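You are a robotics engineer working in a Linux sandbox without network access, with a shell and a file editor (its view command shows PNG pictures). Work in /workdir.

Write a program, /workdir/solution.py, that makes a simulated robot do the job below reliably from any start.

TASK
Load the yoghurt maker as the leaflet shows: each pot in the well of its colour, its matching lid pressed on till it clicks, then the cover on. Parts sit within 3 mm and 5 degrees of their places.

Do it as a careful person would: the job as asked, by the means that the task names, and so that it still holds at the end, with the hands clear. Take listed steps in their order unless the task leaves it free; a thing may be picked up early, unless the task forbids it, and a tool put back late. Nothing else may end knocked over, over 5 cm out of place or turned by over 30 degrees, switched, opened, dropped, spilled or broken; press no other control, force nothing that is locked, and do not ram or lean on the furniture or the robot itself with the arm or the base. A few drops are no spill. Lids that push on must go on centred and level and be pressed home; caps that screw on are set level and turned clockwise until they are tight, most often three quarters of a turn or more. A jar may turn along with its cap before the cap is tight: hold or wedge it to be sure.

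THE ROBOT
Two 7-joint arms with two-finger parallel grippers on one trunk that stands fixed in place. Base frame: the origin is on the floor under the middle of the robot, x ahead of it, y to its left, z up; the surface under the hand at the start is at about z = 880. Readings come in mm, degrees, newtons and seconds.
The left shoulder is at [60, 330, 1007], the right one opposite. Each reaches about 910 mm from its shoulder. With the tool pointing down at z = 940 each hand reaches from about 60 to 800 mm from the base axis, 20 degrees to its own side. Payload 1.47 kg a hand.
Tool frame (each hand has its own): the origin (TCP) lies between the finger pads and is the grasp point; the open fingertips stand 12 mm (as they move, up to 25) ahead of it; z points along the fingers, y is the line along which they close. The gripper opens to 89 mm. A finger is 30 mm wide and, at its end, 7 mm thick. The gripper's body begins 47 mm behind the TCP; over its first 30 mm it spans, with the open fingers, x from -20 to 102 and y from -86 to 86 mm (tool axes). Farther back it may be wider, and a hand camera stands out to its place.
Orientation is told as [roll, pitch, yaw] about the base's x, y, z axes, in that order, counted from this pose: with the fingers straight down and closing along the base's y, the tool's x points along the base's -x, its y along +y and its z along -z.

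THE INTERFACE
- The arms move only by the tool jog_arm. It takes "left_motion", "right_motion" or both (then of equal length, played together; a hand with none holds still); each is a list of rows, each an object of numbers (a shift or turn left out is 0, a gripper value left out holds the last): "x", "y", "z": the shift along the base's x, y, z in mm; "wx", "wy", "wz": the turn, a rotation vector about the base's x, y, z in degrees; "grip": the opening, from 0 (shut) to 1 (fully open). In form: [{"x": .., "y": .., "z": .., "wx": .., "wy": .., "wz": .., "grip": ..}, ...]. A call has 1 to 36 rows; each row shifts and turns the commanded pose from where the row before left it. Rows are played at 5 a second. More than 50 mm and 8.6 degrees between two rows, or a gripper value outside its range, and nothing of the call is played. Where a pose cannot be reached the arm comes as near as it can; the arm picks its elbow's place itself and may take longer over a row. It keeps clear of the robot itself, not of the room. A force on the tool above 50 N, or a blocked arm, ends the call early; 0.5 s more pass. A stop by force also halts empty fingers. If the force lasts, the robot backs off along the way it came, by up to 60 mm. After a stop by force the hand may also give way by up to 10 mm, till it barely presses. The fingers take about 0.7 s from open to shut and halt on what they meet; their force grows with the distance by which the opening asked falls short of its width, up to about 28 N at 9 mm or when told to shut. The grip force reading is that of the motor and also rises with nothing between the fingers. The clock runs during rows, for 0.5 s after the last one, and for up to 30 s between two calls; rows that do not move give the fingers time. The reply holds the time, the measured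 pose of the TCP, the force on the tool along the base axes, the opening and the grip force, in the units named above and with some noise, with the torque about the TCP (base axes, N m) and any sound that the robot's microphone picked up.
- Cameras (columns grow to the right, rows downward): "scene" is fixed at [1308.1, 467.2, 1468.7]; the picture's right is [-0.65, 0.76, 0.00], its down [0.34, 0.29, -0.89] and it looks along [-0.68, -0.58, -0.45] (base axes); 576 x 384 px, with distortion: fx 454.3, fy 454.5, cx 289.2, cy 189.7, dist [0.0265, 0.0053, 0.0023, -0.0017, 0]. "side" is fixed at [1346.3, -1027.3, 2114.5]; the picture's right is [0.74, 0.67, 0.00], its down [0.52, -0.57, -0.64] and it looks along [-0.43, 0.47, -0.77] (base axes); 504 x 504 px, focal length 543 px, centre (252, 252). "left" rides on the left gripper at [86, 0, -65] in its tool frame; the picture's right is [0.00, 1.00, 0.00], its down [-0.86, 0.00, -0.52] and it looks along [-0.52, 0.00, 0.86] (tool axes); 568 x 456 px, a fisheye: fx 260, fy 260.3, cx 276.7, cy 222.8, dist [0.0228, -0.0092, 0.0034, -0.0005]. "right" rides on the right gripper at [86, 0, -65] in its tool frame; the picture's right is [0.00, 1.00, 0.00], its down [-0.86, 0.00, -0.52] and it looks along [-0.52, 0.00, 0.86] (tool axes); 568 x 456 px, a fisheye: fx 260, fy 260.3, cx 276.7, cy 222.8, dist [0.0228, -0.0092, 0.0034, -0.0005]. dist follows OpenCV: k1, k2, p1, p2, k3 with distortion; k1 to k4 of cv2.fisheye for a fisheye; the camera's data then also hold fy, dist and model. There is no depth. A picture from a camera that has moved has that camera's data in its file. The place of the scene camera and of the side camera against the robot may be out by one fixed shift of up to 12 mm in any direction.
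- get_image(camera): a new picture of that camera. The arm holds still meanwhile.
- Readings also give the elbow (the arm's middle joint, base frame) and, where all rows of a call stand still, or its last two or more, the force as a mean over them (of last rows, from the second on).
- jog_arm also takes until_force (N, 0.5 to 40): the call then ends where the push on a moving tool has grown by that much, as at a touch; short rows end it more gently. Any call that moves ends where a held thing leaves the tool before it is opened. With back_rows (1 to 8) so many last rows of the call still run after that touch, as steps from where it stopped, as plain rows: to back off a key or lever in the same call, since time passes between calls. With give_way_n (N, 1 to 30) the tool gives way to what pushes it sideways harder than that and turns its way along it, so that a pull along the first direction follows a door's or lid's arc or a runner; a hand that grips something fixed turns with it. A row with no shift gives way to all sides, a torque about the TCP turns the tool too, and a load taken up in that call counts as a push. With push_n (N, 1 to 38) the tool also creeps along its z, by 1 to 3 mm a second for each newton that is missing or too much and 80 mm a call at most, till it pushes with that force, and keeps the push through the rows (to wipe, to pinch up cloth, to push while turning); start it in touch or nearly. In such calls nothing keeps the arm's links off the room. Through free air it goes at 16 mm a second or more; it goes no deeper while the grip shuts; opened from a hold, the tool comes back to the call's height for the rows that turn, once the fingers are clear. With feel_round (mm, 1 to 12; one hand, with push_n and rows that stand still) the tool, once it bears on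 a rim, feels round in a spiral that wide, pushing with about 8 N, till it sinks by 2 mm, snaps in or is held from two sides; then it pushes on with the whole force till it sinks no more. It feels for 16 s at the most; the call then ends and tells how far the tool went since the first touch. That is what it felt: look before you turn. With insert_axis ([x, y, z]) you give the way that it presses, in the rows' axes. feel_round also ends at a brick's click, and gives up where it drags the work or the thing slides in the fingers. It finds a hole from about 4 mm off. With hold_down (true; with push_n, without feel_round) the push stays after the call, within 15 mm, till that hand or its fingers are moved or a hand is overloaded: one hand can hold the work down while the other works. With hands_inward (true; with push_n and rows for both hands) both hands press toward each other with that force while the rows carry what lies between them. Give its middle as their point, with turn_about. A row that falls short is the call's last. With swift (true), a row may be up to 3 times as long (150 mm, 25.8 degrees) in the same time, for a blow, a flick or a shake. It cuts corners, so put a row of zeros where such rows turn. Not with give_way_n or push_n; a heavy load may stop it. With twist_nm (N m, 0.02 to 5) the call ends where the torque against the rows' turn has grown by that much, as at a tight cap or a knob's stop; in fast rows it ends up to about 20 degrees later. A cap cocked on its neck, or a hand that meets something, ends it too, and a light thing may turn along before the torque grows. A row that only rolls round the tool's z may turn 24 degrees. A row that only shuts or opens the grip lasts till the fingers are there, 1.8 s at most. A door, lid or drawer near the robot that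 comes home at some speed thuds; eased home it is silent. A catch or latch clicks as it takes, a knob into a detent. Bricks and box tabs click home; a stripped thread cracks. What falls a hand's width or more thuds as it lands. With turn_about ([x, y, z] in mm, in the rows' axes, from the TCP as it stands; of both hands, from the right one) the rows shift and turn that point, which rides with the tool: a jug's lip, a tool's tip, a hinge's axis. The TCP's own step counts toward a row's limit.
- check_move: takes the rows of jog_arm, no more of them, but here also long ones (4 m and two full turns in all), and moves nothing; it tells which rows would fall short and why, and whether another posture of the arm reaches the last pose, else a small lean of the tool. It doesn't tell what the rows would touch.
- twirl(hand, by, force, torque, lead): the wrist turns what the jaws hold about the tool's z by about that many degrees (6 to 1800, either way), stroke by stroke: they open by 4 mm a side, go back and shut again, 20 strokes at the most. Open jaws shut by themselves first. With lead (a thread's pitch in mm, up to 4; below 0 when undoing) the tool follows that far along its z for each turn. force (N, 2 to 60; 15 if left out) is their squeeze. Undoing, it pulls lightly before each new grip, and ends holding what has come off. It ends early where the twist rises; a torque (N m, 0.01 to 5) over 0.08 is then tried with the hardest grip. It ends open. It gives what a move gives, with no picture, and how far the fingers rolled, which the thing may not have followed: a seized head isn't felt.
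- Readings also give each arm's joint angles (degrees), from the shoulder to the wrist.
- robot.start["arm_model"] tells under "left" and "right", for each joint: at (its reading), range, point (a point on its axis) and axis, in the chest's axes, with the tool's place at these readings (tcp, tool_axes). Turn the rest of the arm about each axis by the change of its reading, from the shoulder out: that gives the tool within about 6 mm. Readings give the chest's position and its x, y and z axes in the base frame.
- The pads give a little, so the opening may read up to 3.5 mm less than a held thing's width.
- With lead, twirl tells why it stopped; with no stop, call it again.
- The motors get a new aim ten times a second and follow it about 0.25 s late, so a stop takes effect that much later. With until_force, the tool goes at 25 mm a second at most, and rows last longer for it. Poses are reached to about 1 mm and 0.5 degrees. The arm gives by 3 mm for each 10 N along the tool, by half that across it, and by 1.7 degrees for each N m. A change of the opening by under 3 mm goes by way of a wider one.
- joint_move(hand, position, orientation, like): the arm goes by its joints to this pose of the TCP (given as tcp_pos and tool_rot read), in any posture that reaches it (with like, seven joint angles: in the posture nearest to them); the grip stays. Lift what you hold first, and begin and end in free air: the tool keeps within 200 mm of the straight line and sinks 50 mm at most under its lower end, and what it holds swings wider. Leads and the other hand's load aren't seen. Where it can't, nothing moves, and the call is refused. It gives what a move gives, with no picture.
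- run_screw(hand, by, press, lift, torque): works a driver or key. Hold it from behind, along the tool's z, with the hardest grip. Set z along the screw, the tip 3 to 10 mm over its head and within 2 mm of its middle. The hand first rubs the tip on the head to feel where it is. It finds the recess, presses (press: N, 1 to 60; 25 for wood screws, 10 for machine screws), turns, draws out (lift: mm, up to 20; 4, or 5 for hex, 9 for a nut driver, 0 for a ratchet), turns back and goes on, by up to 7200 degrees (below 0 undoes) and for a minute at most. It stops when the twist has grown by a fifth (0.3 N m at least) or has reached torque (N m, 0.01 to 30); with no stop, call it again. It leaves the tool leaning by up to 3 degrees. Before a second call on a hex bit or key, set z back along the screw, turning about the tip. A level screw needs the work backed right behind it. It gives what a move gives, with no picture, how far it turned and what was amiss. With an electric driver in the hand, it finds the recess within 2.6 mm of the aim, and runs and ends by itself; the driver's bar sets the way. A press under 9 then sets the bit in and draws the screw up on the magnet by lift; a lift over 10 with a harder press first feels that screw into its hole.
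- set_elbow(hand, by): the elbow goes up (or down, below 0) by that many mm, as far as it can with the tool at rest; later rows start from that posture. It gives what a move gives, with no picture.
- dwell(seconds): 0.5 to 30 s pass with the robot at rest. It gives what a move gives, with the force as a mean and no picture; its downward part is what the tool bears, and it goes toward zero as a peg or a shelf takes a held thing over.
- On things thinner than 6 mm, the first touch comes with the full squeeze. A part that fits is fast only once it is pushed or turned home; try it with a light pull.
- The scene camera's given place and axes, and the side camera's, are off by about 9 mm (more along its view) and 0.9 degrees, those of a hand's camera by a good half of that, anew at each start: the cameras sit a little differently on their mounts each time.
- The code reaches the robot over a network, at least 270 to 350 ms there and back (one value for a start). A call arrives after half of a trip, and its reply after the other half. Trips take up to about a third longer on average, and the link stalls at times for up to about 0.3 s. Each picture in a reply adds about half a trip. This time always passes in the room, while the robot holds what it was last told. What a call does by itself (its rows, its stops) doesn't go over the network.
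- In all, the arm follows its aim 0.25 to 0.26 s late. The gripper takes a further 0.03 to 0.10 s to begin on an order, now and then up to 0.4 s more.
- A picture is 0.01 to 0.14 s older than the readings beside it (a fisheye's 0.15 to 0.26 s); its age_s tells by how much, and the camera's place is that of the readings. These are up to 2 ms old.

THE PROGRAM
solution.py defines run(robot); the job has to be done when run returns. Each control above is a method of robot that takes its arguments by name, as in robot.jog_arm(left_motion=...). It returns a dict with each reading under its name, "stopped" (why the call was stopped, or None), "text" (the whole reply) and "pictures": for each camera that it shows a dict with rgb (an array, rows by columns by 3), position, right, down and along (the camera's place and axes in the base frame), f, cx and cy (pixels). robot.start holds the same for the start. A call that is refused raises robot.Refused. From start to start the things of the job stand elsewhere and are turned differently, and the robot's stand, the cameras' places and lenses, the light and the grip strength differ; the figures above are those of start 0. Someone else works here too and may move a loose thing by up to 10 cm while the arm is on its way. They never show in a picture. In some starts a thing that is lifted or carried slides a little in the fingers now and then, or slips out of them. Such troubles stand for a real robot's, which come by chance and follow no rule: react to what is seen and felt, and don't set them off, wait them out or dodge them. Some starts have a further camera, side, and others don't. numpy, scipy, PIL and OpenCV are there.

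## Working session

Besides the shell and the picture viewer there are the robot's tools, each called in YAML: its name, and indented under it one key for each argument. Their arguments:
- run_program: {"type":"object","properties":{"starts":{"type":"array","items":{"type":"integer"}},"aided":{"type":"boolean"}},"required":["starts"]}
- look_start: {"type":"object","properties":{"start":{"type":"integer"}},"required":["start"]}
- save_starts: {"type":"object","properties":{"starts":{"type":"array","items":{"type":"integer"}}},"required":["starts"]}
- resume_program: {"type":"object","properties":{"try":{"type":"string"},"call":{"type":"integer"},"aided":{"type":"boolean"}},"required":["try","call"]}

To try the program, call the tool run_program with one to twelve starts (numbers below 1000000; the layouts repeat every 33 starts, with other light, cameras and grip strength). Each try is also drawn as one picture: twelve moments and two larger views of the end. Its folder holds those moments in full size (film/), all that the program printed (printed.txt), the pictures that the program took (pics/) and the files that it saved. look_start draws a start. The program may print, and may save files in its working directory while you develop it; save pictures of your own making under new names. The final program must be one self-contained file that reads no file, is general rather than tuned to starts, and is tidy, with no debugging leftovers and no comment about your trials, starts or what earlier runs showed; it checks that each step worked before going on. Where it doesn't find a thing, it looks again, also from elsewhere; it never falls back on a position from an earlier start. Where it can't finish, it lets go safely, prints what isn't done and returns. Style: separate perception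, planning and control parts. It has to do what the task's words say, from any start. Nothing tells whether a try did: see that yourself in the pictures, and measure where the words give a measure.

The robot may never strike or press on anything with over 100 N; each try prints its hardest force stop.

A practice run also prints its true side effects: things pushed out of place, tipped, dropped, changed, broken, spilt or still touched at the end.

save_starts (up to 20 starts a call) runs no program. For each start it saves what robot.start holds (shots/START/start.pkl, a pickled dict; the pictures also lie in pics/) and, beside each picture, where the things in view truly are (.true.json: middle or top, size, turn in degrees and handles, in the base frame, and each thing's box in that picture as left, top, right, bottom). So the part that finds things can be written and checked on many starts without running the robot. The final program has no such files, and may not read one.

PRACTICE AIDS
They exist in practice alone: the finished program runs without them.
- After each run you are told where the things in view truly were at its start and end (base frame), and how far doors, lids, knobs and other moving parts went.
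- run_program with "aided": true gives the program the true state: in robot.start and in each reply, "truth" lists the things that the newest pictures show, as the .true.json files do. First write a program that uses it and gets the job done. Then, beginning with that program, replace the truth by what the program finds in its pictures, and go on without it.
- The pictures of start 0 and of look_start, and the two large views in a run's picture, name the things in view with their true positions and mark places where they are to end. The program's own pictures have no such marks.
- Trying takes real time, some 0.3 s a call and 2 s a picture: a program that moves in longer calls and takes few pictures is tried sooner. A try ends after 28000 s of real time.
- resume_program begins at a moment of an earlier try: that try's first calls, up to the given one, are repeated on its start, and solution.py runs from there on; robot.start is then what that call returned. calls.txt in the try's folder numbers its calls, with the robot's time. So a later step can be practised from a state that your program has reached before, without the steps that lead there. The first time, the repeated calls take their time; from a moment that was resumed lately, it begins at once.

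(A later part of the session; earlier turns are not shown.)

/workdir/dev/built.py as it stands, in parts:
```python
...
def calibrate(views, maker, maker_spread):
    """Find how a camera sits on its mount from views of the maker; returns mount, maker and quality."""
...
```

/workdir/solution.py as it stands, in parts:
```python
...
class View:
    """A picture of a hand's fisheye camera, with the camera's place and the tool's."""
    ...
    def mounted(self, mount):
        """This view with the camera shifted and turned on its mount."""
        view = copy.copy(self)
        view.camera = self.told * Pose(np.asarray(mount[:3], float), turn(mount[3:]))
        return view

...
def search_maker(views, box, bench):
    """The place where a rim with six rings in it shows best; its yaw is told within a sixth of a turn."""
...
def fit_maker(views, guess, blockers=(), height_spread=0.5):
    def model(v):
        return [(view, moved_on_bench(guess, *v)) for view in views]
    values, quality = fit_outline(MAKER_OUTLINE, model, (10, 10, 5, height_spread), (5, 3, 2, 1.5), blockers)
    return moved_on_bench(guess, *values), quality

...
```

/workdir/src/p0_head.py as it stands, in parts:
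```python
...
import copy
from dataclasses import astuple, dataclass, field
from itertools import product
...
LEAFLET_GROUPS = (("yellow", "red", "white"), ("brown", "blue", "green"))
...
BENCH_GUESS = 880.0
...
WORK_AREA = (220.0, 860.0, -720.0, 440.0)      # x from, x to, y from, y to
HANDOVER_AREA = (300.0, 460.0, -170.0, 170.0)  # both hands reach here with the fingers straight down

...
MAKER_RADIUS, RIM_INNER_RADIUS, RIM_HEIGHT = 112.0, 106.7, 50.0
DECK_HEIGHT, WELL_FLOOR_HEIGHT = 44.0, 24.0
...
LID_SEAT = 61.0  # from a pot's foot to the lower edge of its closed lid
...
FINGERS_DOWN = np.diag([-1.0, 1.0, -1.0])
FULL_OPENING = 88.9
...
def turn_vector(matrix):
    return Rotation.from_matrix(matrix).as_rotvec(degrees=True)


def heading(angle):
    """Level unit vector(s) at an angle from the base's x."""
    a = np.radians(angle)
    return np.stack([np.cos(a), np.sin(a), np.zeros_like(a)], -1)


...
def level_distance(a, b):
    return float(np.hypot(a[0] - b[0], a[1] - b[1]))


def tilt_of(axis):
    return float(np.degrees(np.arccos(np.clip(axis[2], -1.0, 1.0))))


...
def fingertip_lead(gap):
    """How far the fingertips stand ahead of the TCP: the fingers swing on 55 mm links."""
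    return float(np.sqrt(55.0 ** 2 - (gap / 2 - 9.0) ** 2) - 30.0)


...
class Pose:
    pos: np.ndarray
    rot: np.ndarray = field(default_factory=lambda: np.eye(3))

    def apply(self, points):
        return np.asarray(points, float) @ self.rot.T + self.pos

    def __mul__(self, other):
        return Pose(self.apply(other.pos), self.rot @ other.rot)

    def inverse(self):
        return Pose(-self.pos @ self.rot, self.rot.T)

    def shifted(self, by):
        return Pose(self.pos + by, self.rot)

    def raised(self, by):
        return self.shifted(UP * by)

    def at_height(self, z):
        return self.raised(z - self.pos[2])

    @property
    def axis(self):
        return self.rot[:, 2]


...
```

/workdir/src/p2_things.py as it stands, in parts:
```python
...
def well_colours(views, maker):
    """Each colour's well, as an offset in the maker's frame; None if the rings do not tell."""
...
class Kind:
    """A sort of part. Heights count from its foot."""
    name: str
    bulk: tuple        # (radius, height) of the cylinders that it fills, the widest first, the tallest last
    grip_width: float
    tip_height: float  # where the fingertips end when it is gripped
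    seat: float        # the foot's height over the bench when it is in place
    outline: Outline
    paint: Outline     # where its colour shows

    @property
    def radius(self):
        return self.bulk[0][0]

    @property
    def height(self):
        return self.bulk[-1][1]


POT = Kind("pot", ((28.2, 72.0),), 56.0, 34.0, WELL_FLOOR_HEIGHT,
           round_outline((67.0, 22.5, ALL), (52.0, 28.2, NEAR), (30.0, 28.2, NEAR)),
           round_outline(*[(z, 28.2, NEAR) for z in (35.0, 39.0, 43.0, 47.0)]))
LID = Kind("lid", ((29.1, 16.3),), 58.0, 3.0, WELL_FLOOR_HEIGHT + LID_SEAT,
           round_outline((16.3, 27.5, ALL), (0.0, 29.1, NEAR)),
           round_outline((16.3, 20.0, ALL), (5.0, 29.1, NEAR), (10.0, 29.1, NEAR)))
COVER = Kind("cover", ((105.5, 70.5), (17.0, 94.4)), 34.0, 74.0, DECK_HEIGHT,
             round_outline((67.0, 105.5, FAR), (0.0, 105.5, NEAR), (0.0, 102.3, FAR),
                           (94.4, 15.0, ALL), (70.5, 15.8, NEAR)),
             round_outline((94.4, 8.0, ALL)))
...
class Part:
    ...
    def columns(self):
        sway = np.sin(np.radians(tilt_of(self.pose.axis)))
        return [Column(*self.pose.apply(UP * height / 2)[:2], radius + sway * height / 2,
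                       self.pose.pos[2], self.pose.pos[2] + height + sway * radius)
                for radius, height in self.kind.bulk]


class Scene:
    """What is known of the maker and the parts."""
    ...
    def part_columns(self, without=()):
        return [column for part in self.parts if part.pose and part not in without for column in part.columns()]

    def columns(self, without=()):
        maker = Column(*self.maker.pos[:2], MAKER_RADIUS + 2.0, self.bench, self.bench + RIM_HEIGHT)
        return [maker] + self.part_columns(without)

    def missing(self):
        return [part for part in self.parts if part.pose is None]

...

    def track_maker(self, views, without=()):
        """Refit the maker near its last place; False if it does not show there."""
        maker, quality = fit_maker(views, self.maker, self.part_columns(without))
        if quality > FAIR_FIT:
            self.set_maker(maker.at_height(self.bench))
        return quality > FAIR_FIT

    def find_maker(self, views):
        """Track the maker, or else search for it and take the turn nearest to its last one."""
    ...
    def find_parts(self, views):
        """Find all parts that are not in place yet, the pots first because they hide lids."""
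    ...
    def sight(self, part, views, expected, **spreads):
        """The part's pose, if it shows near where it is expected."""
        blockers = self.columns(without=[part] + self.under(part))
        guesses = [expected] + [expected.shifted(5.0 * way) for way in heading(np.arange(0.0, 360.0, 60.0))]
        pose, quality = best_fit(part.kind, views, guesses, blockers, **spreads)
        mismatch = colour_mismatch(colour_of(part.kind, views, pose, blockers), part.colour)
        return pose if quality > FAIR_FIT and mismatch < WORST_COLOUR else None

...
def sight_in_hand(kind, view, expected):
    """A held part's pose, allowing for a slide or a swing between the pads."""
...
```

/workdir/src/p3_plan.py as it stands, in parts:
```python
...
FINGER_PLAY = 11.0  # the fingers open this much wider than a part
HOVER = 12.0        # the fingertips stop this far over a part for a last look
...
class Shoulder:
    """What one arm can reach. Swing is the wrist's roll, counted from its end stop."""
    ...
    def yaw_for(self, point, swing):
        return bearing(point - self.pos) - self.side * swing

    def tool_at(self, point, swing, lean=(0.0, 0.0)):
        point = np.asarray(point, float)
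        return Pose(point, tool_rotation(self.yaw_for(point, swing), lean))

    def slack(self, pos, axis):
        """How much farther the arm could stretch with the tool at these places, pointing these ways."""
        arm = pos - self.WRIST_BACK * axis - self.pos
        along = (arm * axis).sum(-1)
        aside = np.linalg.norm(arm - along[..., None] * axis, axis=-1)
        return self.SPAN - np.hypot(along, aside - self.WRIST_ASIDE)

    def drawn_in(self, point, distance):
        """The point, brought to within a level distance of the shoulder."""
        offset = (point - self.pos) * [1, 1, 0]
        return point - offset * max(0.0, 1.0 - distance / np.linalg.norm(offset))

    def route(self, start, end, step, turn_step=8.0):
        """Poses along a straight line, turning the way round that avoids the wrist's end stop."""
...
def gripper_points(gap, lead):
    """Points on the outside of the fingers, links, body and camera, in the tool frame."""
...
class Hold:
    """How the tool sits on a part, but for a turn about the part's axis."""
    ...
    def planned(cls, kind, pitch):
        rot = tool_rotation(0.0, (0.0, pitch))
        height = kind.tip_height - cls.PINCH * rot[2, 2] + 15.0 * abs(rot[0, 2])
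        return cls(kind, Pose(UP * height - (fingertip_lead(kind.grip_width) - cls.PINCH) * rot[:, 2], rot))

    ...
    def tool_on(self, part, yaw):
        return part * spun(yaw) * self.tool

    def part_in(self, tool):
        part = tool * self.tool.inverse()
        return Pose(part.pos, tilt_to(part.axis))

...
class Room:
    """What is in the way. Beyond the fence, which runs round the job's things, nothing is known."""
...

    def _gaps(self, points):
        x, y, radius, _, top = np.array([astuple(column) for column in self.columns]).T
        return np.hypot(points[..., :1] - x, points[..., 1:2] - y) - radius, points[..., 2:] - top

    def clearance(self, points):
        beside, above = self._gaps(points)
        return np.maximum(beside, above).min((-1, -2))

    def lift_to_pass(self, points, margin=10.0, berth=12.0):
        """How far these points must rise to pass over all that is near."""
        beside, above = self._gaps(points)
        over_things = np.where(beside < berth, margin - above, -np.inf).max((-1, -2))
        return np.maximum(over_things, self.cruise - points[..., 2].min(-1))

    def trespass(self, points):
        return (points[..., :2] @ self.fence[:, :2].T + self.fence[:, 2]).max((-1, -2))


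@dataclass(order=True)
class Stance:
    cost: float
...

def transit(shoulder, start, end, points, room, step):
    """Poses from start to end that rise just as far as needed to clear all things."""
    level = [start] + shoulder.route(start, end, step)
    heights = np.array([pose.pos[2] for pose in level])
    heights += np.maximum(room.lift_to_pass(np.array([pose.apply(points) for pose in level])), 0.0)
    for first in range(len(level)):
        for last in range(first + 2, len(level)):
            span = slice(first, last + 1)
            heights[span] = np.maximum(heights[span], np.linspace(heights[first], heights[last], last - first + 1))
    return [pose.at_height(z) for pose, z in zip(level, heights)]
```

```bash
cd /workdir && python3 - <<'E'
import re
p='src/p3_plan.py'; s=open(p).read()
a=s.index('@dataclass(order=True)\nclass Stance')
s=s[:a]+'''def transit(shoulder, start, end, points, room, step):
    """Poses from start to end that rise just as far as needed to clear all things."""
    level = [start] + shoulder.route(start, end, step)
    heights = np.array([pose.pos[2] for pose in level])
    needed = heights + room.lift_to_pass(np.array([pose.apply(points) for pose in level]))
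    heights = np.maximum(heights, ndimage.maximum_filter1d(needed, 3))
    for first in range(len(level)):
        for last in range(first + 2, len(level)):
            span = slice(first, last + 1)
            heights[span] = np.maximum(heights[span], np.linspace(heights[first], heights[last], last - first + 1))
    return [pose.at_height(z) for pose, z in zip(level, heights)]


@dataclass
class Stance:
    """How the hand stands at a part: its yaw, and how far over the part it waits."""
    cost: float
    yaw: float
    rise: float

    def tool(self, hold, part, height):
        return hold.tool_on(part, self.yaw).shifted(part.axis * height)

    def hover(self, hold, part):
        return self.tool(hold, part, self.rise)


def best_stance(shoulder, hold, part, room, barred=()):
    """The stance that leaves the gripper most room and reach; barred are yaws that have failed."""
    swings = np.arange(25.0, 261.0, 3.0)
    yaws = shoulder.yaw_for(part.pos, swings)
    tools = [hold.tool_on(part, yaw) for yaw in yaws]
    hand, load = (np.array([tool.apply(points) for tool in tools]) for points in (hold.points(False), hold.points(True)))
    clearance = room.clearance(hand)
    rise = np.maximum(room.lift_to_pass(load), HOVER + hold.kind.height - hold.kind.tip_height)
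    slack = shoulder.slack(np.array([tool.pos for tool in tools]) + rise[:, None] * part.axis,
                           np.array([tool.axis for tool in tools]))
    cost = (4.0 * np.maximum(1.0 - clearance / 10.0, 0) ** 2 + 4.0 * np.maximum(1.0 - slack / 25.0, 0) ** 2
            + np.maximum(room.trespass(hand) / 45.0, 0) ** 2 + np.maximum(40.0 - swings, 0) / 40.0 + swings / 400.0)
    cost[(clearance < 1.0) | (slack < 3.0) | (hand[..., 2].min(-1) < room.bench + 1.5)] = np.inf
    for yaw in barred:
        cost += 3.0 * np.cos(np.radians(yaws - yaw)) ** 4
    best = int(np.argmin(cost))
    return Stance(float(cost[best]), float(yaws[best]), float(rise[best]))


@dataclass
class Move:
    """A way for one arm to take a part to its place, or to a spot on the bench to be taken anew."""
    cost: float
    hand: str
    hold: Hold
    stance: Stance
    spot: Pose = None


def cheapest(moves):
    return min(moves, key=lambda move: move.cost)


class Planner:
    """Chooses the order of the parts, and the arm and the grasp for each."""

    EASY = 3.0  # a move that costs no more than this needs no second thought

    def __init__(self, scene, shoulders):
        self.scene, self.shoulders = scene, shoulders
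        self.fence_posts = np.array([shoulder.pos[:2] for shoulder in shoulders.values()])

    def order(self):
        """The parts in the leaflet's order; within one of its steps, the far wells come first."""
        def rank(part):
            step = (POT, LID, COVER).index(part.kind), part.colour in LEAFLET_GROUPS[1]
            return step, -level_distance(self.scene.goal(part).pos, self.shoulders["right"].pos)
        return sorted(self.scene.parts, key=rank)

    def room(self, without=()):
        """Travel is higher than any loose pot or lid, wherever someone may have put it."""
        scene, ring = self.scene, heading(np.arange(0.0, 360.0, 30.0))[:, :2]
        hull = ConvexHull(np.concatenate([self.fence_posts] + [(c.x, c.y) + c.radius * ring for c in scene.columns()]))
        self.fence_posts = hull.points[hull.vertices]
        tops = [part.pose.pos[2] + part.kind.height for part in scene.parts
                if part.pose and not part.placed and part.kind is not COVER and part not in without]
        return Room(scene.columns(without), scene.bench, max(tops + [scene.bench + 35.0]) + 10.0, hull.equations)

    def free_spot(self, room):
        """The place in the hand-over area with most bare bench round it, or None."""
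        beside, _ = room.gaps(self.scene.spots)
        space = np.minimum(np.minimum(self.scene.bare_reach + 30.0, beside.min(-1)), 110.0)
        best = np.argmax(space - 0.02 * np.linalg.norm(self.scene.spots - self.scene.spots.mean(0), axis=1))
        return Pose(self.scene.spots[best].astype(float)) if space[best] > 65.0 else None

    def choose(self, part, barred):
        """Straight to its place if that is easy, or else by way of a spot where either hand grips it well."""
        room, goal = self.room(without=[part]), self.scene.goal(part)

        def best_move(start, end, lean_cost, barred_yaws):
            return cheapest(self._move(hand, part.kind, start, end, room, lean_cost, barred_yaws) for hand in self.shoulders)

        direct = best_move(part.pose, goal, 1.0, barred)
        spot = self.free_spot(room) if direct.cost > self.EASY and part.kind is not COVER else None
        if spot is None:
            return direct
        first = best_move(part.pose, spot, 0.3, barred)
        return cheapest([direct, replace(first, spot=spot, cost=first.cost + best_move(spot, goal, 1.0, ()).cost + 1.0)])

    def _move(self, hand, kind, start, goal, room, lean_cost, barred):
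        shoulder, moves = self.shoulders[hand], []
        for pitch in sorted(np.arange(-32.0, 33.0, 4.0), key=abs):
            cost = lean_cost * (pitch / 10.0) ** 2
            if moves and cost > cheapest(moves).cost:
                break
            hold = Hold.planned(kind, pitch)
            stance = best_stance(shoulder, hold, start, room, barred)
            if stance.cost < np.inf:
                cost += best_stance(shoulder, hold, goal, room).cost
            moves.append(Move(cost + stance.cost, hand, hold, stance))
        return cheapest(moves)
'''
s=s.replace('def _gaps(self, points):\n','def gaps(self, points):\n        """How far each point is beside each column, and above it."""\n').replace('self._gaps(','self.gaps(')
s=s.replace('''    def slack(self''','''    def station(self, distance, inward, z, swing):
        """A pose at some level distance from the shoulder, at an angle toward the robot's middle."""
        return self.tool_at(self.pos + distance * heading(self.side * inward), swing).at_height(z)

    def slack(self''')
open(p,'w').write(s)
p='src/p0_head.py'; s=open(p).read()
s=s.replace('astuple, dataclass, field','astuple, dataclass, field, replace')
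s=s.replace('''    @property
    def axis(self):''','''    def is_near(self, other, distance, angle):
        return (np.linalg.norm(self.pos - other.pos) < distance
                and np.linalg.norm(turn_vector(self.rot @ other.rot.T)) < angle)

    @property
    def axis(self):''')
open(p,'w').write(s)
E
cat > src/p4_move.py <<'E'


# ======================================================================================
# Control
# ======================================================================================

class Trouble(Exception):
    """A step did not come out as planned; it is worth looking again and trying anew."""


class Arm:
    """One arm with its gripper and camera. aim is the pose that the arm was last told."""

    MOST_ROWS = 36
    FREE_STEP, CARRY_STEP, GUARDED_STEP, GENTLE_STEP = 40.0, 28.0, 5.0, 2.0  # mm a row

    def __init__(self, robot, name):
        self.robot, self.name, self.reading = robot, name, robot.start
        chest = Pose(np.array(robot.start["chest position"]), np.array(robot.start["chest axes"]).T)
        self.shoulder = Shoulder(chest.apply(robot.start["arm_model"][name]["point"][1]))
        self.mount, self.reading_error = np.zeros(6), np.zeros(3)
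        self.aim = self.pose
        self.hold = None
        self.heard = ""

    def read(self, what):
        return np.array(self.reading[f"{self.name}_{what}"], float)

    @property
    def pose(self):
        rot = Rotation.from_euler("xyz", self.read("tool_rot"), degrees=True).as_matrix()
        return Pose(self.read("tcp_pos") - self.reading_error, rot @ FINGERS_DOWN)

    @property
    def gap(self):
        return float(self.read("finger_gap"))

    @property
    def load(self):
        """The pose of the held part."""
        return self.hold.part_in(self.pose)

    def look(self):
        """Take a picture; its camera's place also brings the readings into line with the pictures."""
        view = View(self.robot.get_image(camera=self.name)["pictures"][self.name], self.gap, self.mount)
        error = 0.5 * (self.pose.pos - view.tool.pos)
        self.reading_error, self.aim = self.reading_error + error, self.aim.shifted(-error)
        return view

    def jog(self, rows, **options):
        self.reading = self.robot.jog_arm(**{f"{self.name}_motion": rows}, **options)
        self.heard += str(self.reading.get("heard", ""))
        if self.hold and self.gap < 0.6 * self.hold.kind.grip_width:
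            self.aim, self.hold = self.pose, None
            raise Trouble("it slipped out of the fingers")

    def move(self, *targets, step=FREE_STEP, gap=None, **options):
        """Go through the targets on straight lines; False if the arm was stopped or fell short."""
        path = [self.aim]
        for target in targets:
            path += self.shoulder.route(path[-1], target, step)
        path.append(path[-1])
        grip = {} if gap is None else {"grip": min(gap / FULL_OPENING, 1.0)}
        for first in range(0, len(path) - 1, self.MOST_ROWS):
            poses = path[first:first + self.MOST_ROWS + 1]
            shifts = [np.r_[b.pos - a.pos, turn_vector(b.rot @ a.rot.T)].tolist() for a, b in zip(poses, poses[1:])]
            self.jog([dict(zip(("x", "y", "z", "wx", "wy", "wz"), shift), **grip) for shift in shifts], **options)
            if self.reading["stopped"] or not self.pose.is_near(poses[-1], 6.0, 3.0):
                self.aim = self.pose
                return False
            self.aim = poses[-1]
        return True

    def travel(self, target, room, gap=None):
        """Go to a pose over all that is in the way."""
        points = self.hold.points(True) if self.hold else gripper_points(FULL_OPENING, fingertip_lead(0.0))
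        step = self.CARRY_STEP if self.hold else self.FREE_STEP
        for _ in range(2):
            first, *rest = transit(self.shoulder, self.aim, target, points, room, step)
            corners = [] if first.is_near(self.aim, 1.0, 1.0) else [first, first]
            corners += rest + ([] if rest[-1].is_near(target, 0.01, 1.0) else [rest[-1], target])
            if self.move(*corners, step=step, gap=gap):
                return
        raise Trouble(f"the {self.name} arm did not get where it was sent")

    def glide(self, targets, force, step=GUARDED_STEP):
        """Go slowly to each target, making up for the miss at the one before; False on a touch."""
        for target in targets:
            if not self.move(target, step=step, until_force=force):
                return False
            self.aim = self.pose
        return True

    def feel_in(self, force):
        """Feel round for the opening that the held part has just missed, and push it in."""
        self.jog([{"z": 0.0}] * 2, push_n=force, feel_round=4.0, insert_axis=[0.0, 0.0, -1.0])
        self.aim = self.pose

    def grip(self, hold):
        """Shut the fingers; False if they do not end on a part of this kind."""
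        self.jog([{"grip": 0.0}])
        if abs(self.gap - hold.kind.grip_width) > 4.0:
            self.jog([{"grip": (hold.kind.grip_width + FINGER_PLAY) / FULL_OPENING}])
            return False
        self.hold = hold
        return True

    def release(self):
        width, self.hold = self.hold.kind.grip_width, None
        self.jog([{"grip": (width + FINGER_PLAY) / FULL_OPENING}])

    def unwind(self):
        """Roll a wrist that stands near its far end stop back into its working range."""
        rows = int((self.read("joint angles")[6] - 90.0) / 8.0)
        if rows > 0:
            self.jog([{"wz": 8.0 * float(self.shoulder.side)}] * rows)
            self.aim = self.pose
E
cat > src/p5_job.py <<'E'


# ======================================================================================
# The job
# ======================================================================================

class GiveUp(Exception):
    """The job cannot be finished."""


class Job:
    PARKING = (295.0, -18.0, 1170.0, 40.0)  # distance, inward angle, height, swing
    STATIONS = ((470.0, 10.0), (550.0, 30.0), (400.0, 38.0))
    TOURS = ((1140.0, 30.0), (1100.0, 65.0), (1150.0, 100.0))  # height and swing, for looking from elsewhere
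    MOST_TRIES = 8

    def __init__(self, robot):
        self.arms = {name: Arm(robot, name) for name in ("left", "right")}
        self.scene = self.planner = None

    def run(self):
        self.get_bearings()
        for part in self.planner.order():
            self.deliver(part)

    # ---- keeping the arms out of each other's way

    def park(self, arm):
        parking = arm.shoulder.station(*self.PARKING)
        if arm.aim.is_near(parking, 10.0, 5.0):
            return
        if self.planner:
            arm.travel(parking, self.planner.room())
        else:
            arm.move(parking)

    def use(self, hand):
        for arm in self.arms.values():
            if arm.name != hand:
                self.park(arm)
        return self.arms[hand]

    # ---- looking round

    def tour(self, hand, height, swing):
        """Pictures of one side of the bench from above."""
        arm = self.use(hand)
        self.park(arm)
        views = [arm.look()]
        for distance, inward in self.STATIONS:
            arm.move(arm.shoulder.station(distance, inward, height, swing), gap=FULL_OPENING)
            views.append(arm.look())
        return views

    def circle_maker(self, hand, maker, distance, stances):
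        """Pictures of the maker with the hand turned and leant in several ways."""
        arm, views = self.use(hand), []
        over = Pose(arm.shoulder.drawn_in(maker.pos, distance))
        for height, swing, lean in stances:
            pose = arm.shoulder.tool_at(over.raised(height).pos, swing, (0.0, lean))
            arm.move(pose.shifted((DECK_HEIGHT - height) * pose.axis * [1, 1, 0]))
            views.append(arm.look())
        return views

    def get_bearings(self):
        """Find the maker, calibrate both hand cameras on it, then find the parts."""
        left, right = self.arms["left"], self.arms["right"]
        for arm in (left, right):
            arm.unwind()
        for tour in self.TOURS:
            right_views = self.tour("right", *tour)
            maker = search_maker(right_views, MAKER_AREA, BENCH_GUESS)
            if maker is None:
                continue
            close = self.circle_maker("right", maker, 540.0, ((180, 30, 0), (210, 110, 20), (210, 110, -20), (180, 200, 0)))
            right.mount, maker, quality = calibrate(close + right_views, maker, (15.0, 15.0, 3.0, 3.0))
            wells = well_colours([view.mounted(right.mount) for view in close], maker)
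            if quality > 0.6 and wells:
                break
        else:
            raise GiveUp("the yoghurt maker was not found")
        left_views = self.tour("left", *self.TOURS[0])
        close = self.circle_maker("left", maker, 570.0, ((220, 30, 0), (220, 100, 0)))
        left.mount, _, _ = calibrate(close + left_views[2:], maker, (0.01,) * 4)
        self.scene = Scene(maker, wells)
        self.planner = Planner(self.scene, {name: arm.shoulder for name, arm in self.arms.items()})
        self.scene.find_parts([View(view.picture, view.gap, arm.mount)
                               for arm, views in ((right, right_views), (left, left_views + close)) for view in views])
        if self.scene.missing():
            self.survey(self.TOURS[1:])

    def survey(self, tours=TOURS):
        """Find the maker and the loose parts anew, looking from elsewhere while any is missing."""
        views = []
        for tour in tours:
            views += self.tour("left", *tour) + self.tour("right", *tour)
            if self.scene.find_maker(views):
                self.scene.find_parts(views)
                if not self.scene.missing():
                    return

    # ---- moving a part

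    def deliver(self, part):
        barred = []
        for _ in range(self.MOST_TRIES):
            if part.pose is None:
                raise GiveUp(f"the {part} was not found")
            move = self.planner.choose(part, barred)
            if move.cost == np.inf:
                raise GiveUp(f"the {part} cannot be gripped where it is")
            try:
                self.transfer(part, move, barred)
            except Trouble as trouble:
                print(f"{part}: {trouble}; looking again")
                self.survey()
            if part.placed:
                return
        raise GiveUp(f"the {part} would not go to its place")

    def transfer(self, part, move, barred):
        arm = self.use(move.hand)
        if not self.pick(arm, part, move, barred):
            return
        try:
            if move.spot:
                self.set_down(arm, part, move.spot)
            else:
                self.place(arm, part)
        except Trouble:
            if arm.hold:
                self.set_down(arm, part, part.pose)
            raise

    def pick(self, arm, part, move, barred):
        """Grip and lift a part; False if a last look shows that it needs a new plan."""
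        kind, hold, stance = part.kind, move.hold, move.stance
        arm.travel(stance.hover(hold, part.pose), self.planner.room(), gap=kind.grip_width + FINGER_PLAY)
        expected = part.pose
        seen = self.scene.sight(part, [arm.look()], expected, height_spread=0.7, tilt_spread=3.0)
        if seen is None:
            raise Trouble("it is not where it was")
        part.pose = seen if tilt_of(seen.axis) > 3.5 else Pose(seen.pos)
        if not part.pose.is_near(expected, 5.0, 8.0):
            return False
        way_in = [stance.tool(hold, part.pose, height) for height in (kind.height - kind.tip_height + 3.0, 0.0)]
        gripped = arm.glide(way_in, 5.0) and arm.grip(hold)
        arm.move(stance.hover(hold, part.pose), step=15.0)
        if not gripped:
            barred.append(stance.yaw)
            raise Trouble("the fingers did not get round it")
        return True

    def hover_over(self, arm, part, goal):
        """Carry the held part over a goal, which may move with the maker, and see how it sits in the hand."""
        for _ in range(4):
            room, expected, hold = self.planner.room(without=[part]), goal(), arm.hold
            stance = best_stance(arm.shoulder, hold, expected, room)
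            if stance.cost == np.inf:
                raise Trouble("there is no room for the hand")
            arm.travel(stance.hover(hold, expected), room)
            view = arm.look()
            seen = sight_in_hand(part.kind, view, hold.part_in(view.tool))
            if seen:
                arm.hold = Hold.seen(part.kind, seen, view.tool)
            if level_distance(expected.pos, self.scene.maker.pos) < MAKER_RADIUS:
                if not self.scene.track_maker([view], replace(part, pose=arm.load), part):
                    raise Trouble("the maker is not where it was")
            if stance.hover(arm.hold, goal()).is_near(arm.pose, 7.0, 5.0):
                break
        return stance

    def let_go(self, arm, part, stance, goal):
        """Open, rise, and see where the part has come to stand."""
        hold = arm.hold
        arm.release()
        arm.move(arm.aim.shifted(goal.axis * stance.rise), step=15.0)
        return self.scene.sight(part, [arm.look()], goal, height_spread=0.7, tilt_spread=3.0)

    def set_down(self, arm, part, spot):
        """Stand the held part on a free spot."""
        stance = self.hover_over(arm, part, lambda: spot)
        if arm.glide([stance.tool(arm.hold, spot, 5.0)], 5.0):
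            arm.glide([stance.tool(arm.hold, spot, -8.0)], 4.0, arm.GENTLE_STEP)
        if arm.load.pos[2] > spot.pos[2] + 6.0:
            arm.move(stance.hover(arm.hold, spot), step=15.0)
            raise Trouble("its spot on the bench is taken")
        seen = self.let_go(arm, part, stance, spot)
        if seen is None:
            raise Trouble("it does not show where it was set down")
        part.pose = Pose(seen.pos)

    def place(self, arm, part):
        """Put the held part in its place, and check that it sits there."""
        for _ in range(3):
            stance = self.hover_over(arm, part, lambda: self.scene.goal(part))
            goal = self.scene.goal(part)
            if self.seat(arm, part.kind, stance, goal):
                break
            arm.move(stance.hover(arm.hold, goal), step=15.0)
        else:
            raise Trouble("it does not go down into its place")
        seen = self.let_go(arm, part, stance, goal)
        part.pose, part.placed = goal, True

    def seat(self, arm, kind, stance, goal):
        """Lower the held part into its place; True when it is all the way down, a lid with a click."""
        def at(height):
            return stance.tool(arm.hold, goal, height)

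        def short():
            return arm.load.pos[2] - goal.pos[2]

        arm.heard = ""
        if arm.glide([at(kind.entry + 9.0), at(kind.entry + 2.0)], 5.0):
            arm.glide([at(-12.0)], 7.0, 3.0)
        if 4.0 < short() < kind.entry + 4.0 and "snap" not in arm.heard:
            arm.feel_in(10.0)
        if kind is not LID:
            return short() < 4.0
        for force in (14.0, 24.0):
            if short() < 4.0 or "snap" in arm.heard:
                arm.glide([at(-25.0)], force, arm.GENTLE_STEP)
                if "snap" in arm.heard:
                    return True
        return False

    def wind_up(self):
        """Get both hands clear, and tell what is not done."""
        for arm in self.arms.values():
            self.park(arm)


def run(robot):
    job = Job(robot)
    try:
        job.run()
    except (GiveUp, Trouble) as reason:
        print(f"Stopped: {reason}.")
    job.wind_up()
E
python3 - <<'E'
p='/workdir/src/p0_head.py'; s=open(p).read()
s=s.replace('HANDOVER_AREA =','MAKER_AREA = (350.0, 780.0, -520.0, 100.0)\nHANDOVER_AREA =')
open(p,'w').write(s)
p='/workdir/src/p2_things.py'; s=open(p).read()
s=s.replace('''    seat: float        # the foot's height over the bench when it is in place
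''','''    seat: float        # the foot's height over the bench when it is in place
    entry: float       # how far above its seat its way gets narrow
''')
s=s.replace('56.0, 34.0, WELL_FLOOR_HEIGHT,','56.0, 34.0, WELL_FLOOR_HEIGHT, 20.0,').replace('WELL_FLOOR_HEIGHT + LID_SEAT,','WELL_FLOOR_HEIGHT + LID_SEAT, 11.0,').replace('74.0, DECK_HEIGHT,','74.0, DECK_HEIGHT, 57.0,')
s=s.replace('''    def track_maker(self, views, without=()):
        """Refit the maker near its last place; False if it does not show there."""
        maker, quality = fit_maker(views, self.maker, self.part_columns(without))''','''    def track_maker(self, views, held=None, part=None):
        """Refit the maker near its last place; False if it does not show there."""
        maker, quality = fit_maker(views, self.maker, self.part_columns([part]) + (held.columns() if held else []))''')
open(p,'w').write(s)
E
cat > dev/rec.py <<'E'


# ---- development wrapper
import pickle as _pickle, time as _time, traceback as _tb
_run = run
class _Rec:
    def __init__(s, robot):
        s.r = robot; s.start = robot.start; s.Refused = robot.Refused; s.n = 0; s.notes = []
        s.log = [('start', {}, s.slim(robot.start))]; s.out = open('trace.txt', 'w'); s.truth = {}
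    @staticmethod
    def slim(rep):
        d = dict(rep)
        if d.get('pictures'): d['pictures'] = {c: {k: v for k, v in p.items() if k != 'rgb'} for c, p in d['pictures'].items()}
        return d
    def __getattr__(s, name):
        def call(**k):
            rep = getattr(s.r, name)(**k); s.n += 1
            s.log.append((name, k, s.slim(rep))); return rep
        return call
def run(robot):
    rec = _Rec(robot); t0 = _time.time()
    try: _run(rec)
    except Exception: _tb.print_exc()
    finally:
        _pickle.dump(rec.log, open('log.pkl', 'wb'))
        print('calls', rec.n, 'real', round(_time.time() - t0), 'cpu', round(_time.process_time()))
E
cat > dev/mk.sh <<'E'
#!/bin/bash
cd /workdir
if [ "$1" = final ]; then cat src/p*.py > solution.py; else cat src/p*.py dev/rec.py > solution.py; fi
python3 -m py_compile solution.py && rm -rf __pycache__; python3 -m pyflakes solution.py 2>/dev/null; wc -l solution.py
E
chmod +x dev/mk.sh; sed -i "s/; s.out = open('trace.txt', 'w'); s.truth = {}//" dev/rec.py; dev/mk.sh; python3 -c "
import sys; sys.path.insert(0,'dev')
from lib import *"
```

```text
1362 solution.py
```

run_program:
  starts: [0]
  aided: true

```text
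start 0: the program ran to its end; ended at 508 s after 174 calls; force stops 0; side effects: none; picture: runs/008_start0/film.png
truly, at the start (base frame, mm): yoghurt maker middle [603.0, -184.0, 905.0], turned -92.0 degrees; plain yoghurt pot middle [697.0, 89.0, 925.0], turned -92.0 degrees; strawberry yoghurt pot middle [349.0, 239.0, 916.0], turned -144.0 degrees; lemon yoghurt pot middle [691.0, 271.0, 925.0], turned -78.0 degrees; pistachio yoghurt pot middle [397.0, -25.0, 916.0], turned -14.0 degrees; blueberry yoghurt pot middle [697.0, 3.0, 925.0], turned -83.0 degrees; chocolate yoghurt pot middle [697.0, 175.0, 925.0], turned -101.0 degrees; yoghurt maker cover middle [591.0, -444.0, 927.0], turned -84.0 degrees; white pot lid middle [604.0, 290.0, 897.0], turned -33.0 degrees; red pot lid middle [523.0, 3.0, 897.0], turned 90.0 degrees; yellow pot lid middle [610.0, 3.0, 897.0], turned 90.0 degrees; green pot lid middle [577.0, 172.0, 897.0], turned 22.0 degrees; blue pot lid middle [610.0, 89.0, 897.0], turned 90.0 degrees; brown pot lid middle [485.0, 134.0, 897.0], turned -135.0 degrees; reamer middle [920.0, -360.0, 1051.0], turned to 0.0 degrees (shut 0.0, open 90.0); citrus press middle [891.0, -360.0, 988.0], turned -90.0 degrees
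truly, at the end (base frame, mm): yoghurt maker middle [603.0, -184.0, 905.0], turned -92.0 degrees; plain yoghurt pot middle [697.0, 89.0, 925.0], turned -92.0 degrees; strawberry yoghurt pot middle [667.0, -221.0, 940.0], turned 145.0 degrees; lemon yoghurt pot middle [670.0, -150.0, 940.0], turned -160.0 degrees; pistachio yoghurt pot middle [397.0, -25.0, 916.0], turned -14.0 degrees; blueberry yoghurt pot middle [697.0, 3.0, 925.0], turned -83.0 degrees; chocolate yoghurt pot middle [697.0, 175.0, 925.0], turned -101.0 degrees; yoghurt maker cover middle [591.0, -444.0, 927.0], turned -84.0 degrees; white pot lid middle [604.0, 290.0, 897.0], turned -33.0 degrees; red pot lid middle [523.0, 3.0, 897.0], turned 90.0 degrees; yellow pot lid middle [610.0, 3.0, 897.0], turned 90.0 degrees; green pot lid middle [577.0, 172.0, 897.0], turned 21.0 degrees; blue pot lid middle [610.0, 89.0, 897.0], turned 90.0 degrees; brown pot lid middle [485.0, 134.0, 897.0], turned -135.0 degrees; lever middle [662.0, 420.0, 1069.0], turned to 0.1 degrees (shut 0.0, open 85.0); walnut middle [508.0, 552.0, 903.0], turned -54.0 degrees
truly, parts that move: reamer turns from 0 (shut) to 90 (open) degrees: 0 at the start, 0 to 0 on the way, 0 at the end; lever turns from 0 (shut) to 85 (open) degrees: 0.1 at the start, 0.1 to 0.1 on the way, 0.1 at the end; switch turns from -7 (shut) to 7 (open) degrees: -7 at the start, -7 to -7 on the way, -7 at the end; sandwich press switch turns from -7 (shut) to 7 (open) degrees: -7 at the start, -7 to -7 on the way, -7 at the end
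red pot: the right arm did not get where it was sent; looking again
white pot: the left arm did not get where it was sent; looking again
white pot: the left arm did not get where it was sent; looking again
white pot: the left arm did not get where it was sent; looking again
white pot: the left arm did not get where it was sent; looking again
Stopped: the white pot would not go to its place.
calls 174 real 836 cpu 200
```

```bash
cd /workdir && cat > dev/show.py <<'E'
import sys,pickle,numpy as np
run=sys.argv[1]; a=int(sys.argv[2]) if len(sys.argv)>2 else 0; b=int(sys.argv[3]) if len(sys.argv)>3 else 9999
L=pickle.load(open(f'/workdir/runs/{run}/log.pkl','rb'))
np.set_printoptions(precision=1,suppress=True,linewidth=250)
last=L[0][2]
for n,(name,k,r) in enumerate(L):
    if name=='start': continue
    if name=='get_image':
        if a<=n<=b: print(n,'pic',k['camera'])
        continue
    h='left' if 'left_motion' in k or k.get('hand')=='left' else 'right'; rows=k.get(h+'_motion',[])
    d=np.array([sum(x.get(c,0) for x in rows) for c in 'xyz']); p=np.array(r[h+'_tcp_pos'])
    extra=[l[:230] for l in r['text'].split('\n') if not l.startswith(('left_','right_','chest','clock','left joints','right joints','stops so'))]
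    extra=[('TOUCH' if 'changed by as much' in l else l) for l in extra]
    o={x:v for x,v in k.items() if not x.endswith('motion')}
    if a<=n<=b: print(n,f"{r['clock']:.0f}",h[0],len(rows),'d',d,'p',p,'e',p-np.array(last[h+'_tcp_pos'])-d,r[h+'_tool_rot'],'F',r[h+'_wrist_force'],'g',r[h+'_finger_gap'],*(['J',np.round(r[h+'_joint angles']).astype(int).tolist(),np.round(r[h+'_elbow'])] if len(sys.argv)>4 else []),*o.values(),*extra)
    last=r
E
python3 dev/show.py 008_start0 25 125
```

```text
25 pic left
26 59 l 6 d [  99.9 -144.2  -39. ] p [ 474.5  -62.3 1100.6] e [ 0.9 -0.2  0. ] [0.3, 0.1, -13.1] F [0.1, 0.0, 0.8] g 88.7
27 pic left
28 62 l 10 d [-0.2 -0.3 -0.4] p [ 475.2  -60.5 1102.3] e [0.9 2.1 2.1] [0.1, -0.2, 56.7] F [-0.4, 0.5, -0.3] g 88.7
29 pic left
30 96 l 12 d [214.8 331.8 -71.7] p [ 688.6  271.  1028. ] e [-1.4 -0.3 -2.6] [-0.5, -3.6, 40.6] F [0.2, -0.4, -0.2] g 66.9
31 pic left
32 100 l 10 d [  0.2   0.3 -41.3] p [689.4 272.5 989.2] e [0.6 1.2 2.5] [0.1, -4.1, 40.6] F [0.3, -0.2, 0.1] g 66.9 5.0
33 102 l 10 d [  0.2  -1.1 -42.1] p [689.4 270.9 946.8] e [-0.2 -0.5 -0.3] [0.1, -4.1, 40.6] F [-0.2, 0.1, 0.9] g 66.9 5.0
34 104 l 1 d [0 0 0] p [689.6 270.9 947.4] e [0.2 0.  0.6] [0.0, -4.1, 40.6] F [-0.6, -1.1, -0.8] g 55.5
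35 107 l 7 d [ 0.2  0.5 82.5] p [ 689.4  271.7 1029.4] e [-0.4  0.3 -0.5] [0.0, -3.6, 40.7] F [0.1, -0.2, -1.7] g 55.5
36 111 l 16 d [-361.2 -171.5   -0.1] p [ 327.    99.5 1030. ] e [-1.2 -0.7  0.7] [-0.1, -4.0, -0.3] F [-0.2, -0.3, -0.9] g 55.5
37 pic left
38 116 l 19 d [ -1.4  -1.3 -85.6] p [325.7  98.1 942.9] e [ 0.1 -0.1 -1.5] [-0.1, -4.0, -0.3] F [-0.8, -0.8, -1.8] g 55.5 5.0
39 118 l 8 d [  1.3   0.5 -12.3] p [327.6  99.2 938.6] e [0.6 0.6 8. ] [0.3, -4.3, -0.3] F [-1.0, 1.0, -1.4] g 55.5 4.0 TOUCH
40 119 l 1 d [0 0 0] p [327.8  99.1 938.9] e [ 0.2 -0.1  0.3] [0.2, -4.4, -0.3] F [-0.6, 0.5, -0.5] g 66.9
41 122 l 8 d [ 0.  0. 91.] p [ 326.6   98.7 1029.5] e [-1.2 -0.4 -0.4] [0.2, -4.4, -0.3] F [0.1, -0.1, -0.3] g 66.9
42 pic left
43 127 l 10 d [ 12.5 321.5 141.3] p [ 338.3  420.9 1171.4] e [-0.8  0.7  0.6] [-0.2, -0.2, 57.6] F [0.0, 0.8, -0.6] g 66.9
44 131 r 15 d [ -10.9  522.1 -142.4] p [ 330.8  100.  1028.7] e [0.4 0.1 0.1] [-0.4, -0.2, 18.1] F [-0.3, 0.2, -0.9] g 66.9
45 pic right
46 135 r 12 d [ -0.6  -0.6 -50.4] p [328.4  99.1 977.6] e [-1.8 -0.3 -0.7] [-0.3, -0.2, 18.1] F [0.5, -0.5, -0.4] g 66.9 5.0
47 138 r 10 d [  0.7   0.4 -41.6] p [330.1  97.8 936.2] e [ 1.  -1.7  0.2] [0.1, 0.0, 18.0] F [0.1, -0.1, 0.5] g 66.9 5.0
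48 139 r 1 d [0 0 0] p [329.9  97.5 936.6] e [-0.2 -0.3  0.4] [0.1, 0.0, 18.0] F [0.0, -1.2, 0.2] g 55.9
49 142 r 8 d [-1.   1.7 91.2] p [ 328.4   99.9 1026.6] e [-0.5  0.7 -1.2] [0.1, 0.0, 18.0] F [-0.7, 0.3, -2.3] g 55.9
50 146 r 17 d [ 340.5 -249.9   -0. ] p [ 669.6 -149.6 1029.1] e [0.7 0.4 2.5] [-0.3, -0.1, -23.6] F [0.3, 0.0, -2.0] g 55.9
51 pic right
52 150 r 9 d [  0.3  -0.4 -37.9] p [ 670.2 -149.2  989.9] e [ 0.3  0.8 -1.3] [0.4, 0.2, -23.5] F [0.2, -0.3, -2.5] g 55.9 5.0
53 151 r 3 d [-0.3 -1.5 -7.4] p [ 669.2 -150.7  982.9] e [-0.7  0.   0.4] [0.1, -0.2, -23.5] F [0.2, 0.0, -2.2] g 55.9 5.0
54 154 r 13 d [  0.7  -0.  -34.4] p [ 670.5 -150.5  960.7] e [ 0.6  0.2 12.2] [0.1, -0.2, -23.6] F [-0.9, -0.6, -2.6] g 55.9 7.0 TOUCH
55 155 r 1 d [0 0 0] p [ 669.8 -151.3  961.1] e [-0.7 -0.8  0.4] [0.1, -0.2, -23.5] F [-0.5, 0.3, 0.2] g 67.2
56 157 r 6 d [ 0.  0. 67.] p [ 669.7 -151.1 1027.6] e [-0.1  0.2 -0.5] [0.1, -0.2, -23.5] F [0.5, 0.6, -0.3] g 67.2
57 pic right
58 162 r 14 d [-320.6  389.6   -0.3] p [ 488.1   71.8 1027.8] e [ 139.  -166.7    0.5] [0.5, 0.0, 3.1] F [-0.3, -0.6, 0.1] g 67.2 right hand out of reach, approached as far as the arm can: row 8 (row 8: joint 1 at its end (1 is at the shoulder); short by 24.0 mm and 2.0 degrees)
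59 163 r 7 d [-138.2  167.3   -0.4] p [ 487.5   73.3 1027.6] e [ 137.6 -165.8    0.2] [0.5, 0.0, 3.1] F [1.0, -0.4, 0.0] g 67.2 right hand out of reach, approached as far as the arm can: row 1 (row 1: joint 1 at its end (1 is at the shoulder); short by 34.0 mm and 3.0 degrees)
60 167 r 15 d [-146.7 -495.2  142. ] p [ 339.5 -421.5 1170.4] e [-1.3  0.4  0.8] [-0.1, 0.0, -58.1] F [-0.9, 1.4, -0.5] g 67.2
61 pic left
62 170 l 8 d [ 182.2 -172.4  -29.9] p [ 520.6  246.7 1143.5] e [-0.1 -1.4  2.2] [-0.2, -0.1, 19.7] F [-0.2, -0.8, -1.1] g 88.6
63 pic left
64 172 l 6 d [  13.6 -193.4   -0.1] p [ 534.5   53.  1138.6] e [ 0.3 -0.3 -4.8] [0.0, -0.2, -0.3] F [0.0, 0.2, 0.6] g 88.6
65 pic left
66 175 l 6 d [-161.2   28.8    0.2] p [ 372.1   82.9 1140.6] e [-1.2  1.1  1.8] [0.0, -0.2, -8.3] F [0.5, 0.1, -0.3] g 88.6
67 pic left
68 178 l 10 d [-34.6 337.4  29.9] p [ 339.3  420.9 1172.5] e [1.8 0.6 2. ] [-0.1, -0.1, 57.4] F [0.0, -0.8, 0.0] g 88.6
69 pic right
70 181 r 8 d [182.1 172.5 -29.9] p [ 521.9 -248.8 1139.7] e [ 0.3 -0.3 -1. ] [0.0, 0.1, -20.0] F [-0.7, 0.6, 0.1] g 88.9
71 pic right
72 184 r 6 d [ 13.5 193.6  -0.1] p [ 535.8  -54.6 1139.5] e [ 0.4  0.6 -0.1] [-0.2, -0.2, 0.1] F [0.4, -0.7, 0.3] g 88.9
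73 pic right
74 187 r 6 d [-160.9  -28.8    0. ] p [ 374.6  -86.3 1140.3] e [-0.3 -2.9  0.8] [0.0, -0.3, 8.0] F [0.1, 0.3, 0.0] g 88.9
75 pic right
76 213 r 10 d [ -25.3  323.8 -111.3] p [ 349.5  236.2 1027.8] e [ 0.2 -1.3 -1.2] [0.4, 0.6, 23.2] F [0.3, 0.2, -0.6] g 67.0
77 pic right
78 217 r 12 d [ -1.    0.9 -51.4] p [348.3 239.7 976.6] e [-0.2  2.6  0.2] [0.0, 0.0, 23.1] F [0.2, 0.1, 0.2] g 67.0 5.0
79 219 r 10 d [  0.9   0.4 -40.7] p [349.6 239.7 935.5] e [ 0.4 -0.4 -0.4] [0.0, 0.0, 23.1] F [-0.2, 0.0, 0.8] g 67.0 5.0
80 221 r 1 d [0 0 0] p [349.7 239.6 935.6] e [ 0.1 -0.1  0.1] [0.0, 0.0, 23.1] F [-0.3, 0.4, 0.6] g 55.1
81 224 r 8 d [-0.4  0.4 92.6] p [ 348.4  240.6 1028.5] e [-0.9  0.6  0.3] [0.0, 0.0, 23.1] F [0.0, 0.0, -2.4] g 55.1
82 230 r 24 d [ 317.8 -462.7   -0.1] p [ 665.2 -220.7 1028.4] e [-1.   1.4  0. ] [-0.3, 0.2, -47.5] F [-0.2, 0.0, -1.7] g 55.1
83 pic right
84 233 r 9 d [  0.4  -0.4 -39.4] p [ 666.8 -221.9  989.5] e [ 1.2 -0.8  0.5] [-0.2, 0.1, -47.5] F [0.0, 0.1, -2.4] g 55.1 5.0
85 234 r 3 d [ 0.6 -1.1 -8. ] p [ 666.9 -223.4  981. ] e [-0.5 -0.4 -0.5] [0.2, -0.3, -48.0] F [1.0, -0.5, -2.0] g 55.1 5.0
86 237 r 13 d [  0.5   0.4 -33.5] p [ 667.5 -222.3  959.9] e [ 0.1  0.7 12.4] [0.2, 0.2, -48.0] F [0.0, -0.9, -1.8] g 55.1 7.0 TOUCH
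87 238 r 1 d [0 0 0] p [ 667.  -222.7  959.8] e [-0.5 -0.4 -0.1] [0.3, 0.1, -48.0] F [0.1, -0.2, -0.1] g 66.3
88 241 r 6 d [ 0.   0.  67.7] p [ 667.1 -223.  1028. ] e [ 0.1 -0.3  0.5] [0.3, 0.2, -48.0] F [-0.3, 0.3, -0.5] g 66.3
89 pic right
90 247 r 12 d [-326.7 -199.5  142. ] p [ 341.7 -421.8 1167.5] e [ 1.3  0.7 -2.5] [-0.2, -0.4, -58.0] F [-0.1, 0.0, -0.2] g 66.3
91 251 l 14 d [ 355.4 -328.5 -138.3] p [ 694.    92.6 1035.7] e [-0.9  0.6  1.6] [1.3, 11.4, 126.6] F [-0.9, 0.1, 0.8] g 67.1
92 pic left
93 256 l 15 d [-4.3  1.7  0.3] p [ 692.1   93.3 1034.5] e [ 2.4 -1.  -1.5] [-0.4, 7.1, 104.8] F [-0.2, -0.6, 0.5] g 67.1 left hand out of reach, approached as far as the arm can: row 4 (row 4: joint 1 at its end (1 is at the shoulder); short by 2.0 mm and 3.0 degrees)
94 257 l 11 d [-0.8  0.9 -1.6] p [ 690.6   93.4 1033.8] e [-0.7 -0.8  0.9] [-0.7, 6.4, 101.6] F [0.5, -0.3, 1.1] g 67.1 left hand out of reach, approached as far as the arm can: row 1 (row 1: joint 1 at its end (1 is at the shoulder); short by 1.0 mm and 3.0 degrees)
95 261 l 14 d [-350.5  327.8  137.1] p [ 339.9  420.3 1167.9] e [-0.2 -0.9 -3. ] [-0.3, 0.1, 58.0] F [0.0, 0.3, 0.5] g 67.1
96 pic left
97 264 l 8 d [ 182.3 -172.7  -30. ] p [ 522.9  245.8 1141.2] e [ 0.7 -1.8  3.3] [0.0, -0.1, 19.9] F [-0.6, -0.2, 0.3] g 88.6
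98 pic left
99 267 l 6 d [  13.7 -193.8    0.1] p [ 534.5   57.5 1138.6] e [-2.1  5.5 -2.7] [-0.3, 0.1, 0.0] F [0.7, 0.0, 0.2] g 88.6
100 pic left
101 269 l 6 d [-161.1   28.9   -0.1] p [ 374.6   84.1 1138.4] e [ 1.2 -2.3 -0.1] [-0.1, -0.1, -8.0] F [-0.1, 0.1, 0.0] g 88.6
102 pic left
103 273 l 10 d [-35.  337.4  30. ] p [ 340.6  421.6 1169.9] e [1.  0.1 1.5] [-0.2, 0.2, 58.2] F [0.0, 0.5, -0.5] g 88.6
104 pic right
105 276 r 8 d [182.1 172.6 -30. ] p [ 521.2 -248.9 1139.7] e [-3.1 -0.5  2. ] [-0.3, -0.4, -19.8] F [-0.3, 0.0, 0.0] g 88.5
106 pic right
107 278 r 6 d [ 13.5 193.4   0.1] p [ 537.6  -54.9 1138.1] e [ 2.9  0.6 -1.7] [-0.2, 0.0, 0.0] F [0.7, 1.0, -0.3] g 88.5
108 pic right
109 281 r 6 d [-161.   -28.8   -0. ] p [ 375.   -84.8 1138.2] e [-1.6 -1.1  0.1] [-0.1, -0.3, 8.1] F [-0.8, -0.6, -0.3] g 88.5
110 pic right
111 311 r 10 d [ -34.8 -337.2   30.1] p [ 337.5 -421.4 1170. ] e [-2.7  0.6  1.7] [-0.2, -0.1, -57.9] F [0.3, 0.2, 1.3] g 88.5
112 315 l 14 d [ 356.  -328.1 -138.8] p [ 696.5   92.7 1029.9] e [ 0.  -0.3 -0.9] [1.6, 11.6, 127.5] F [-0.1, 0.8, -0.1] g 66.4
113 pic left
114 322 l 14 d [-5.6  1.2  0.3] p [ 689.6   95.5 1028.5] e [-1.3  1.6 -1.7] [-2.2, 4.1, 90.4] F [-0.1, -0.5, 0.5] g 66.4 left hand out of reach, approached as far as the arm can: row 7 (row 7: joint 1 at its end (1 is at the shoulder); short by 1.0 mm and 5.0 degrees)
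115 323 l 9 d [ 0.7 -1.3  3.9] p [ 687.6   95.4 1028.3] e [-2.7  1.2 -4.1] [-2.8, 2.8, 83.8] F [-0.1, 0.0, 0.3] g 66.4 left hand out of reach, approached as far as the arm can: row 2 (row 2: joint 1 at its end (1 is at the shoulder); short by 2.0 mm and 5.0 degrees)
116 327 l 14 d [-347.8  325.7  142.4] p [ 339.   420.6 1172.5] e [-0.8 -0.5  1.8] [0.0, 0.0, 58.0] F [-0.1, -0.3, 0.3] g 66.4
117 pic left
118 330 l 8 d [ 182.3 -172.9  -29.8] p [ 522.1  247.5 1143.3] e [ 0.8 -0.2  0.6] [-0.2, 0.1, 20.2] F [-0.2, 0.0, 0.3] g 88.6
119 pic left
120 332 l 6 d [  13.6 -193.5   -0. ] p [ 536.    55.4 1142.5] e [ 0.3  1.4 -0.8] [0.1, 0.0, -0.1] F [-0.1, -0.3, 0.3] g 88.6
121 pic left
122 335 l 6 d [-161.2   28.6   -0.2] p [ 374.4   85.1 1141.9] e [-0.4  1.1 -0.4] [-0.1, -0.2, -8.0] F [0.3, -0.3, 0.3] g 88.6
123 pic left
124 338 l 10 d [-34.8 337.5  30.1] p [ 341.6  421.2 1172. ] e [ 2.  -1.4  0. ] [0.1, 0.0, 58.1] F [0.4, -0.3, 0.3] g 88.6
125 pic right
```

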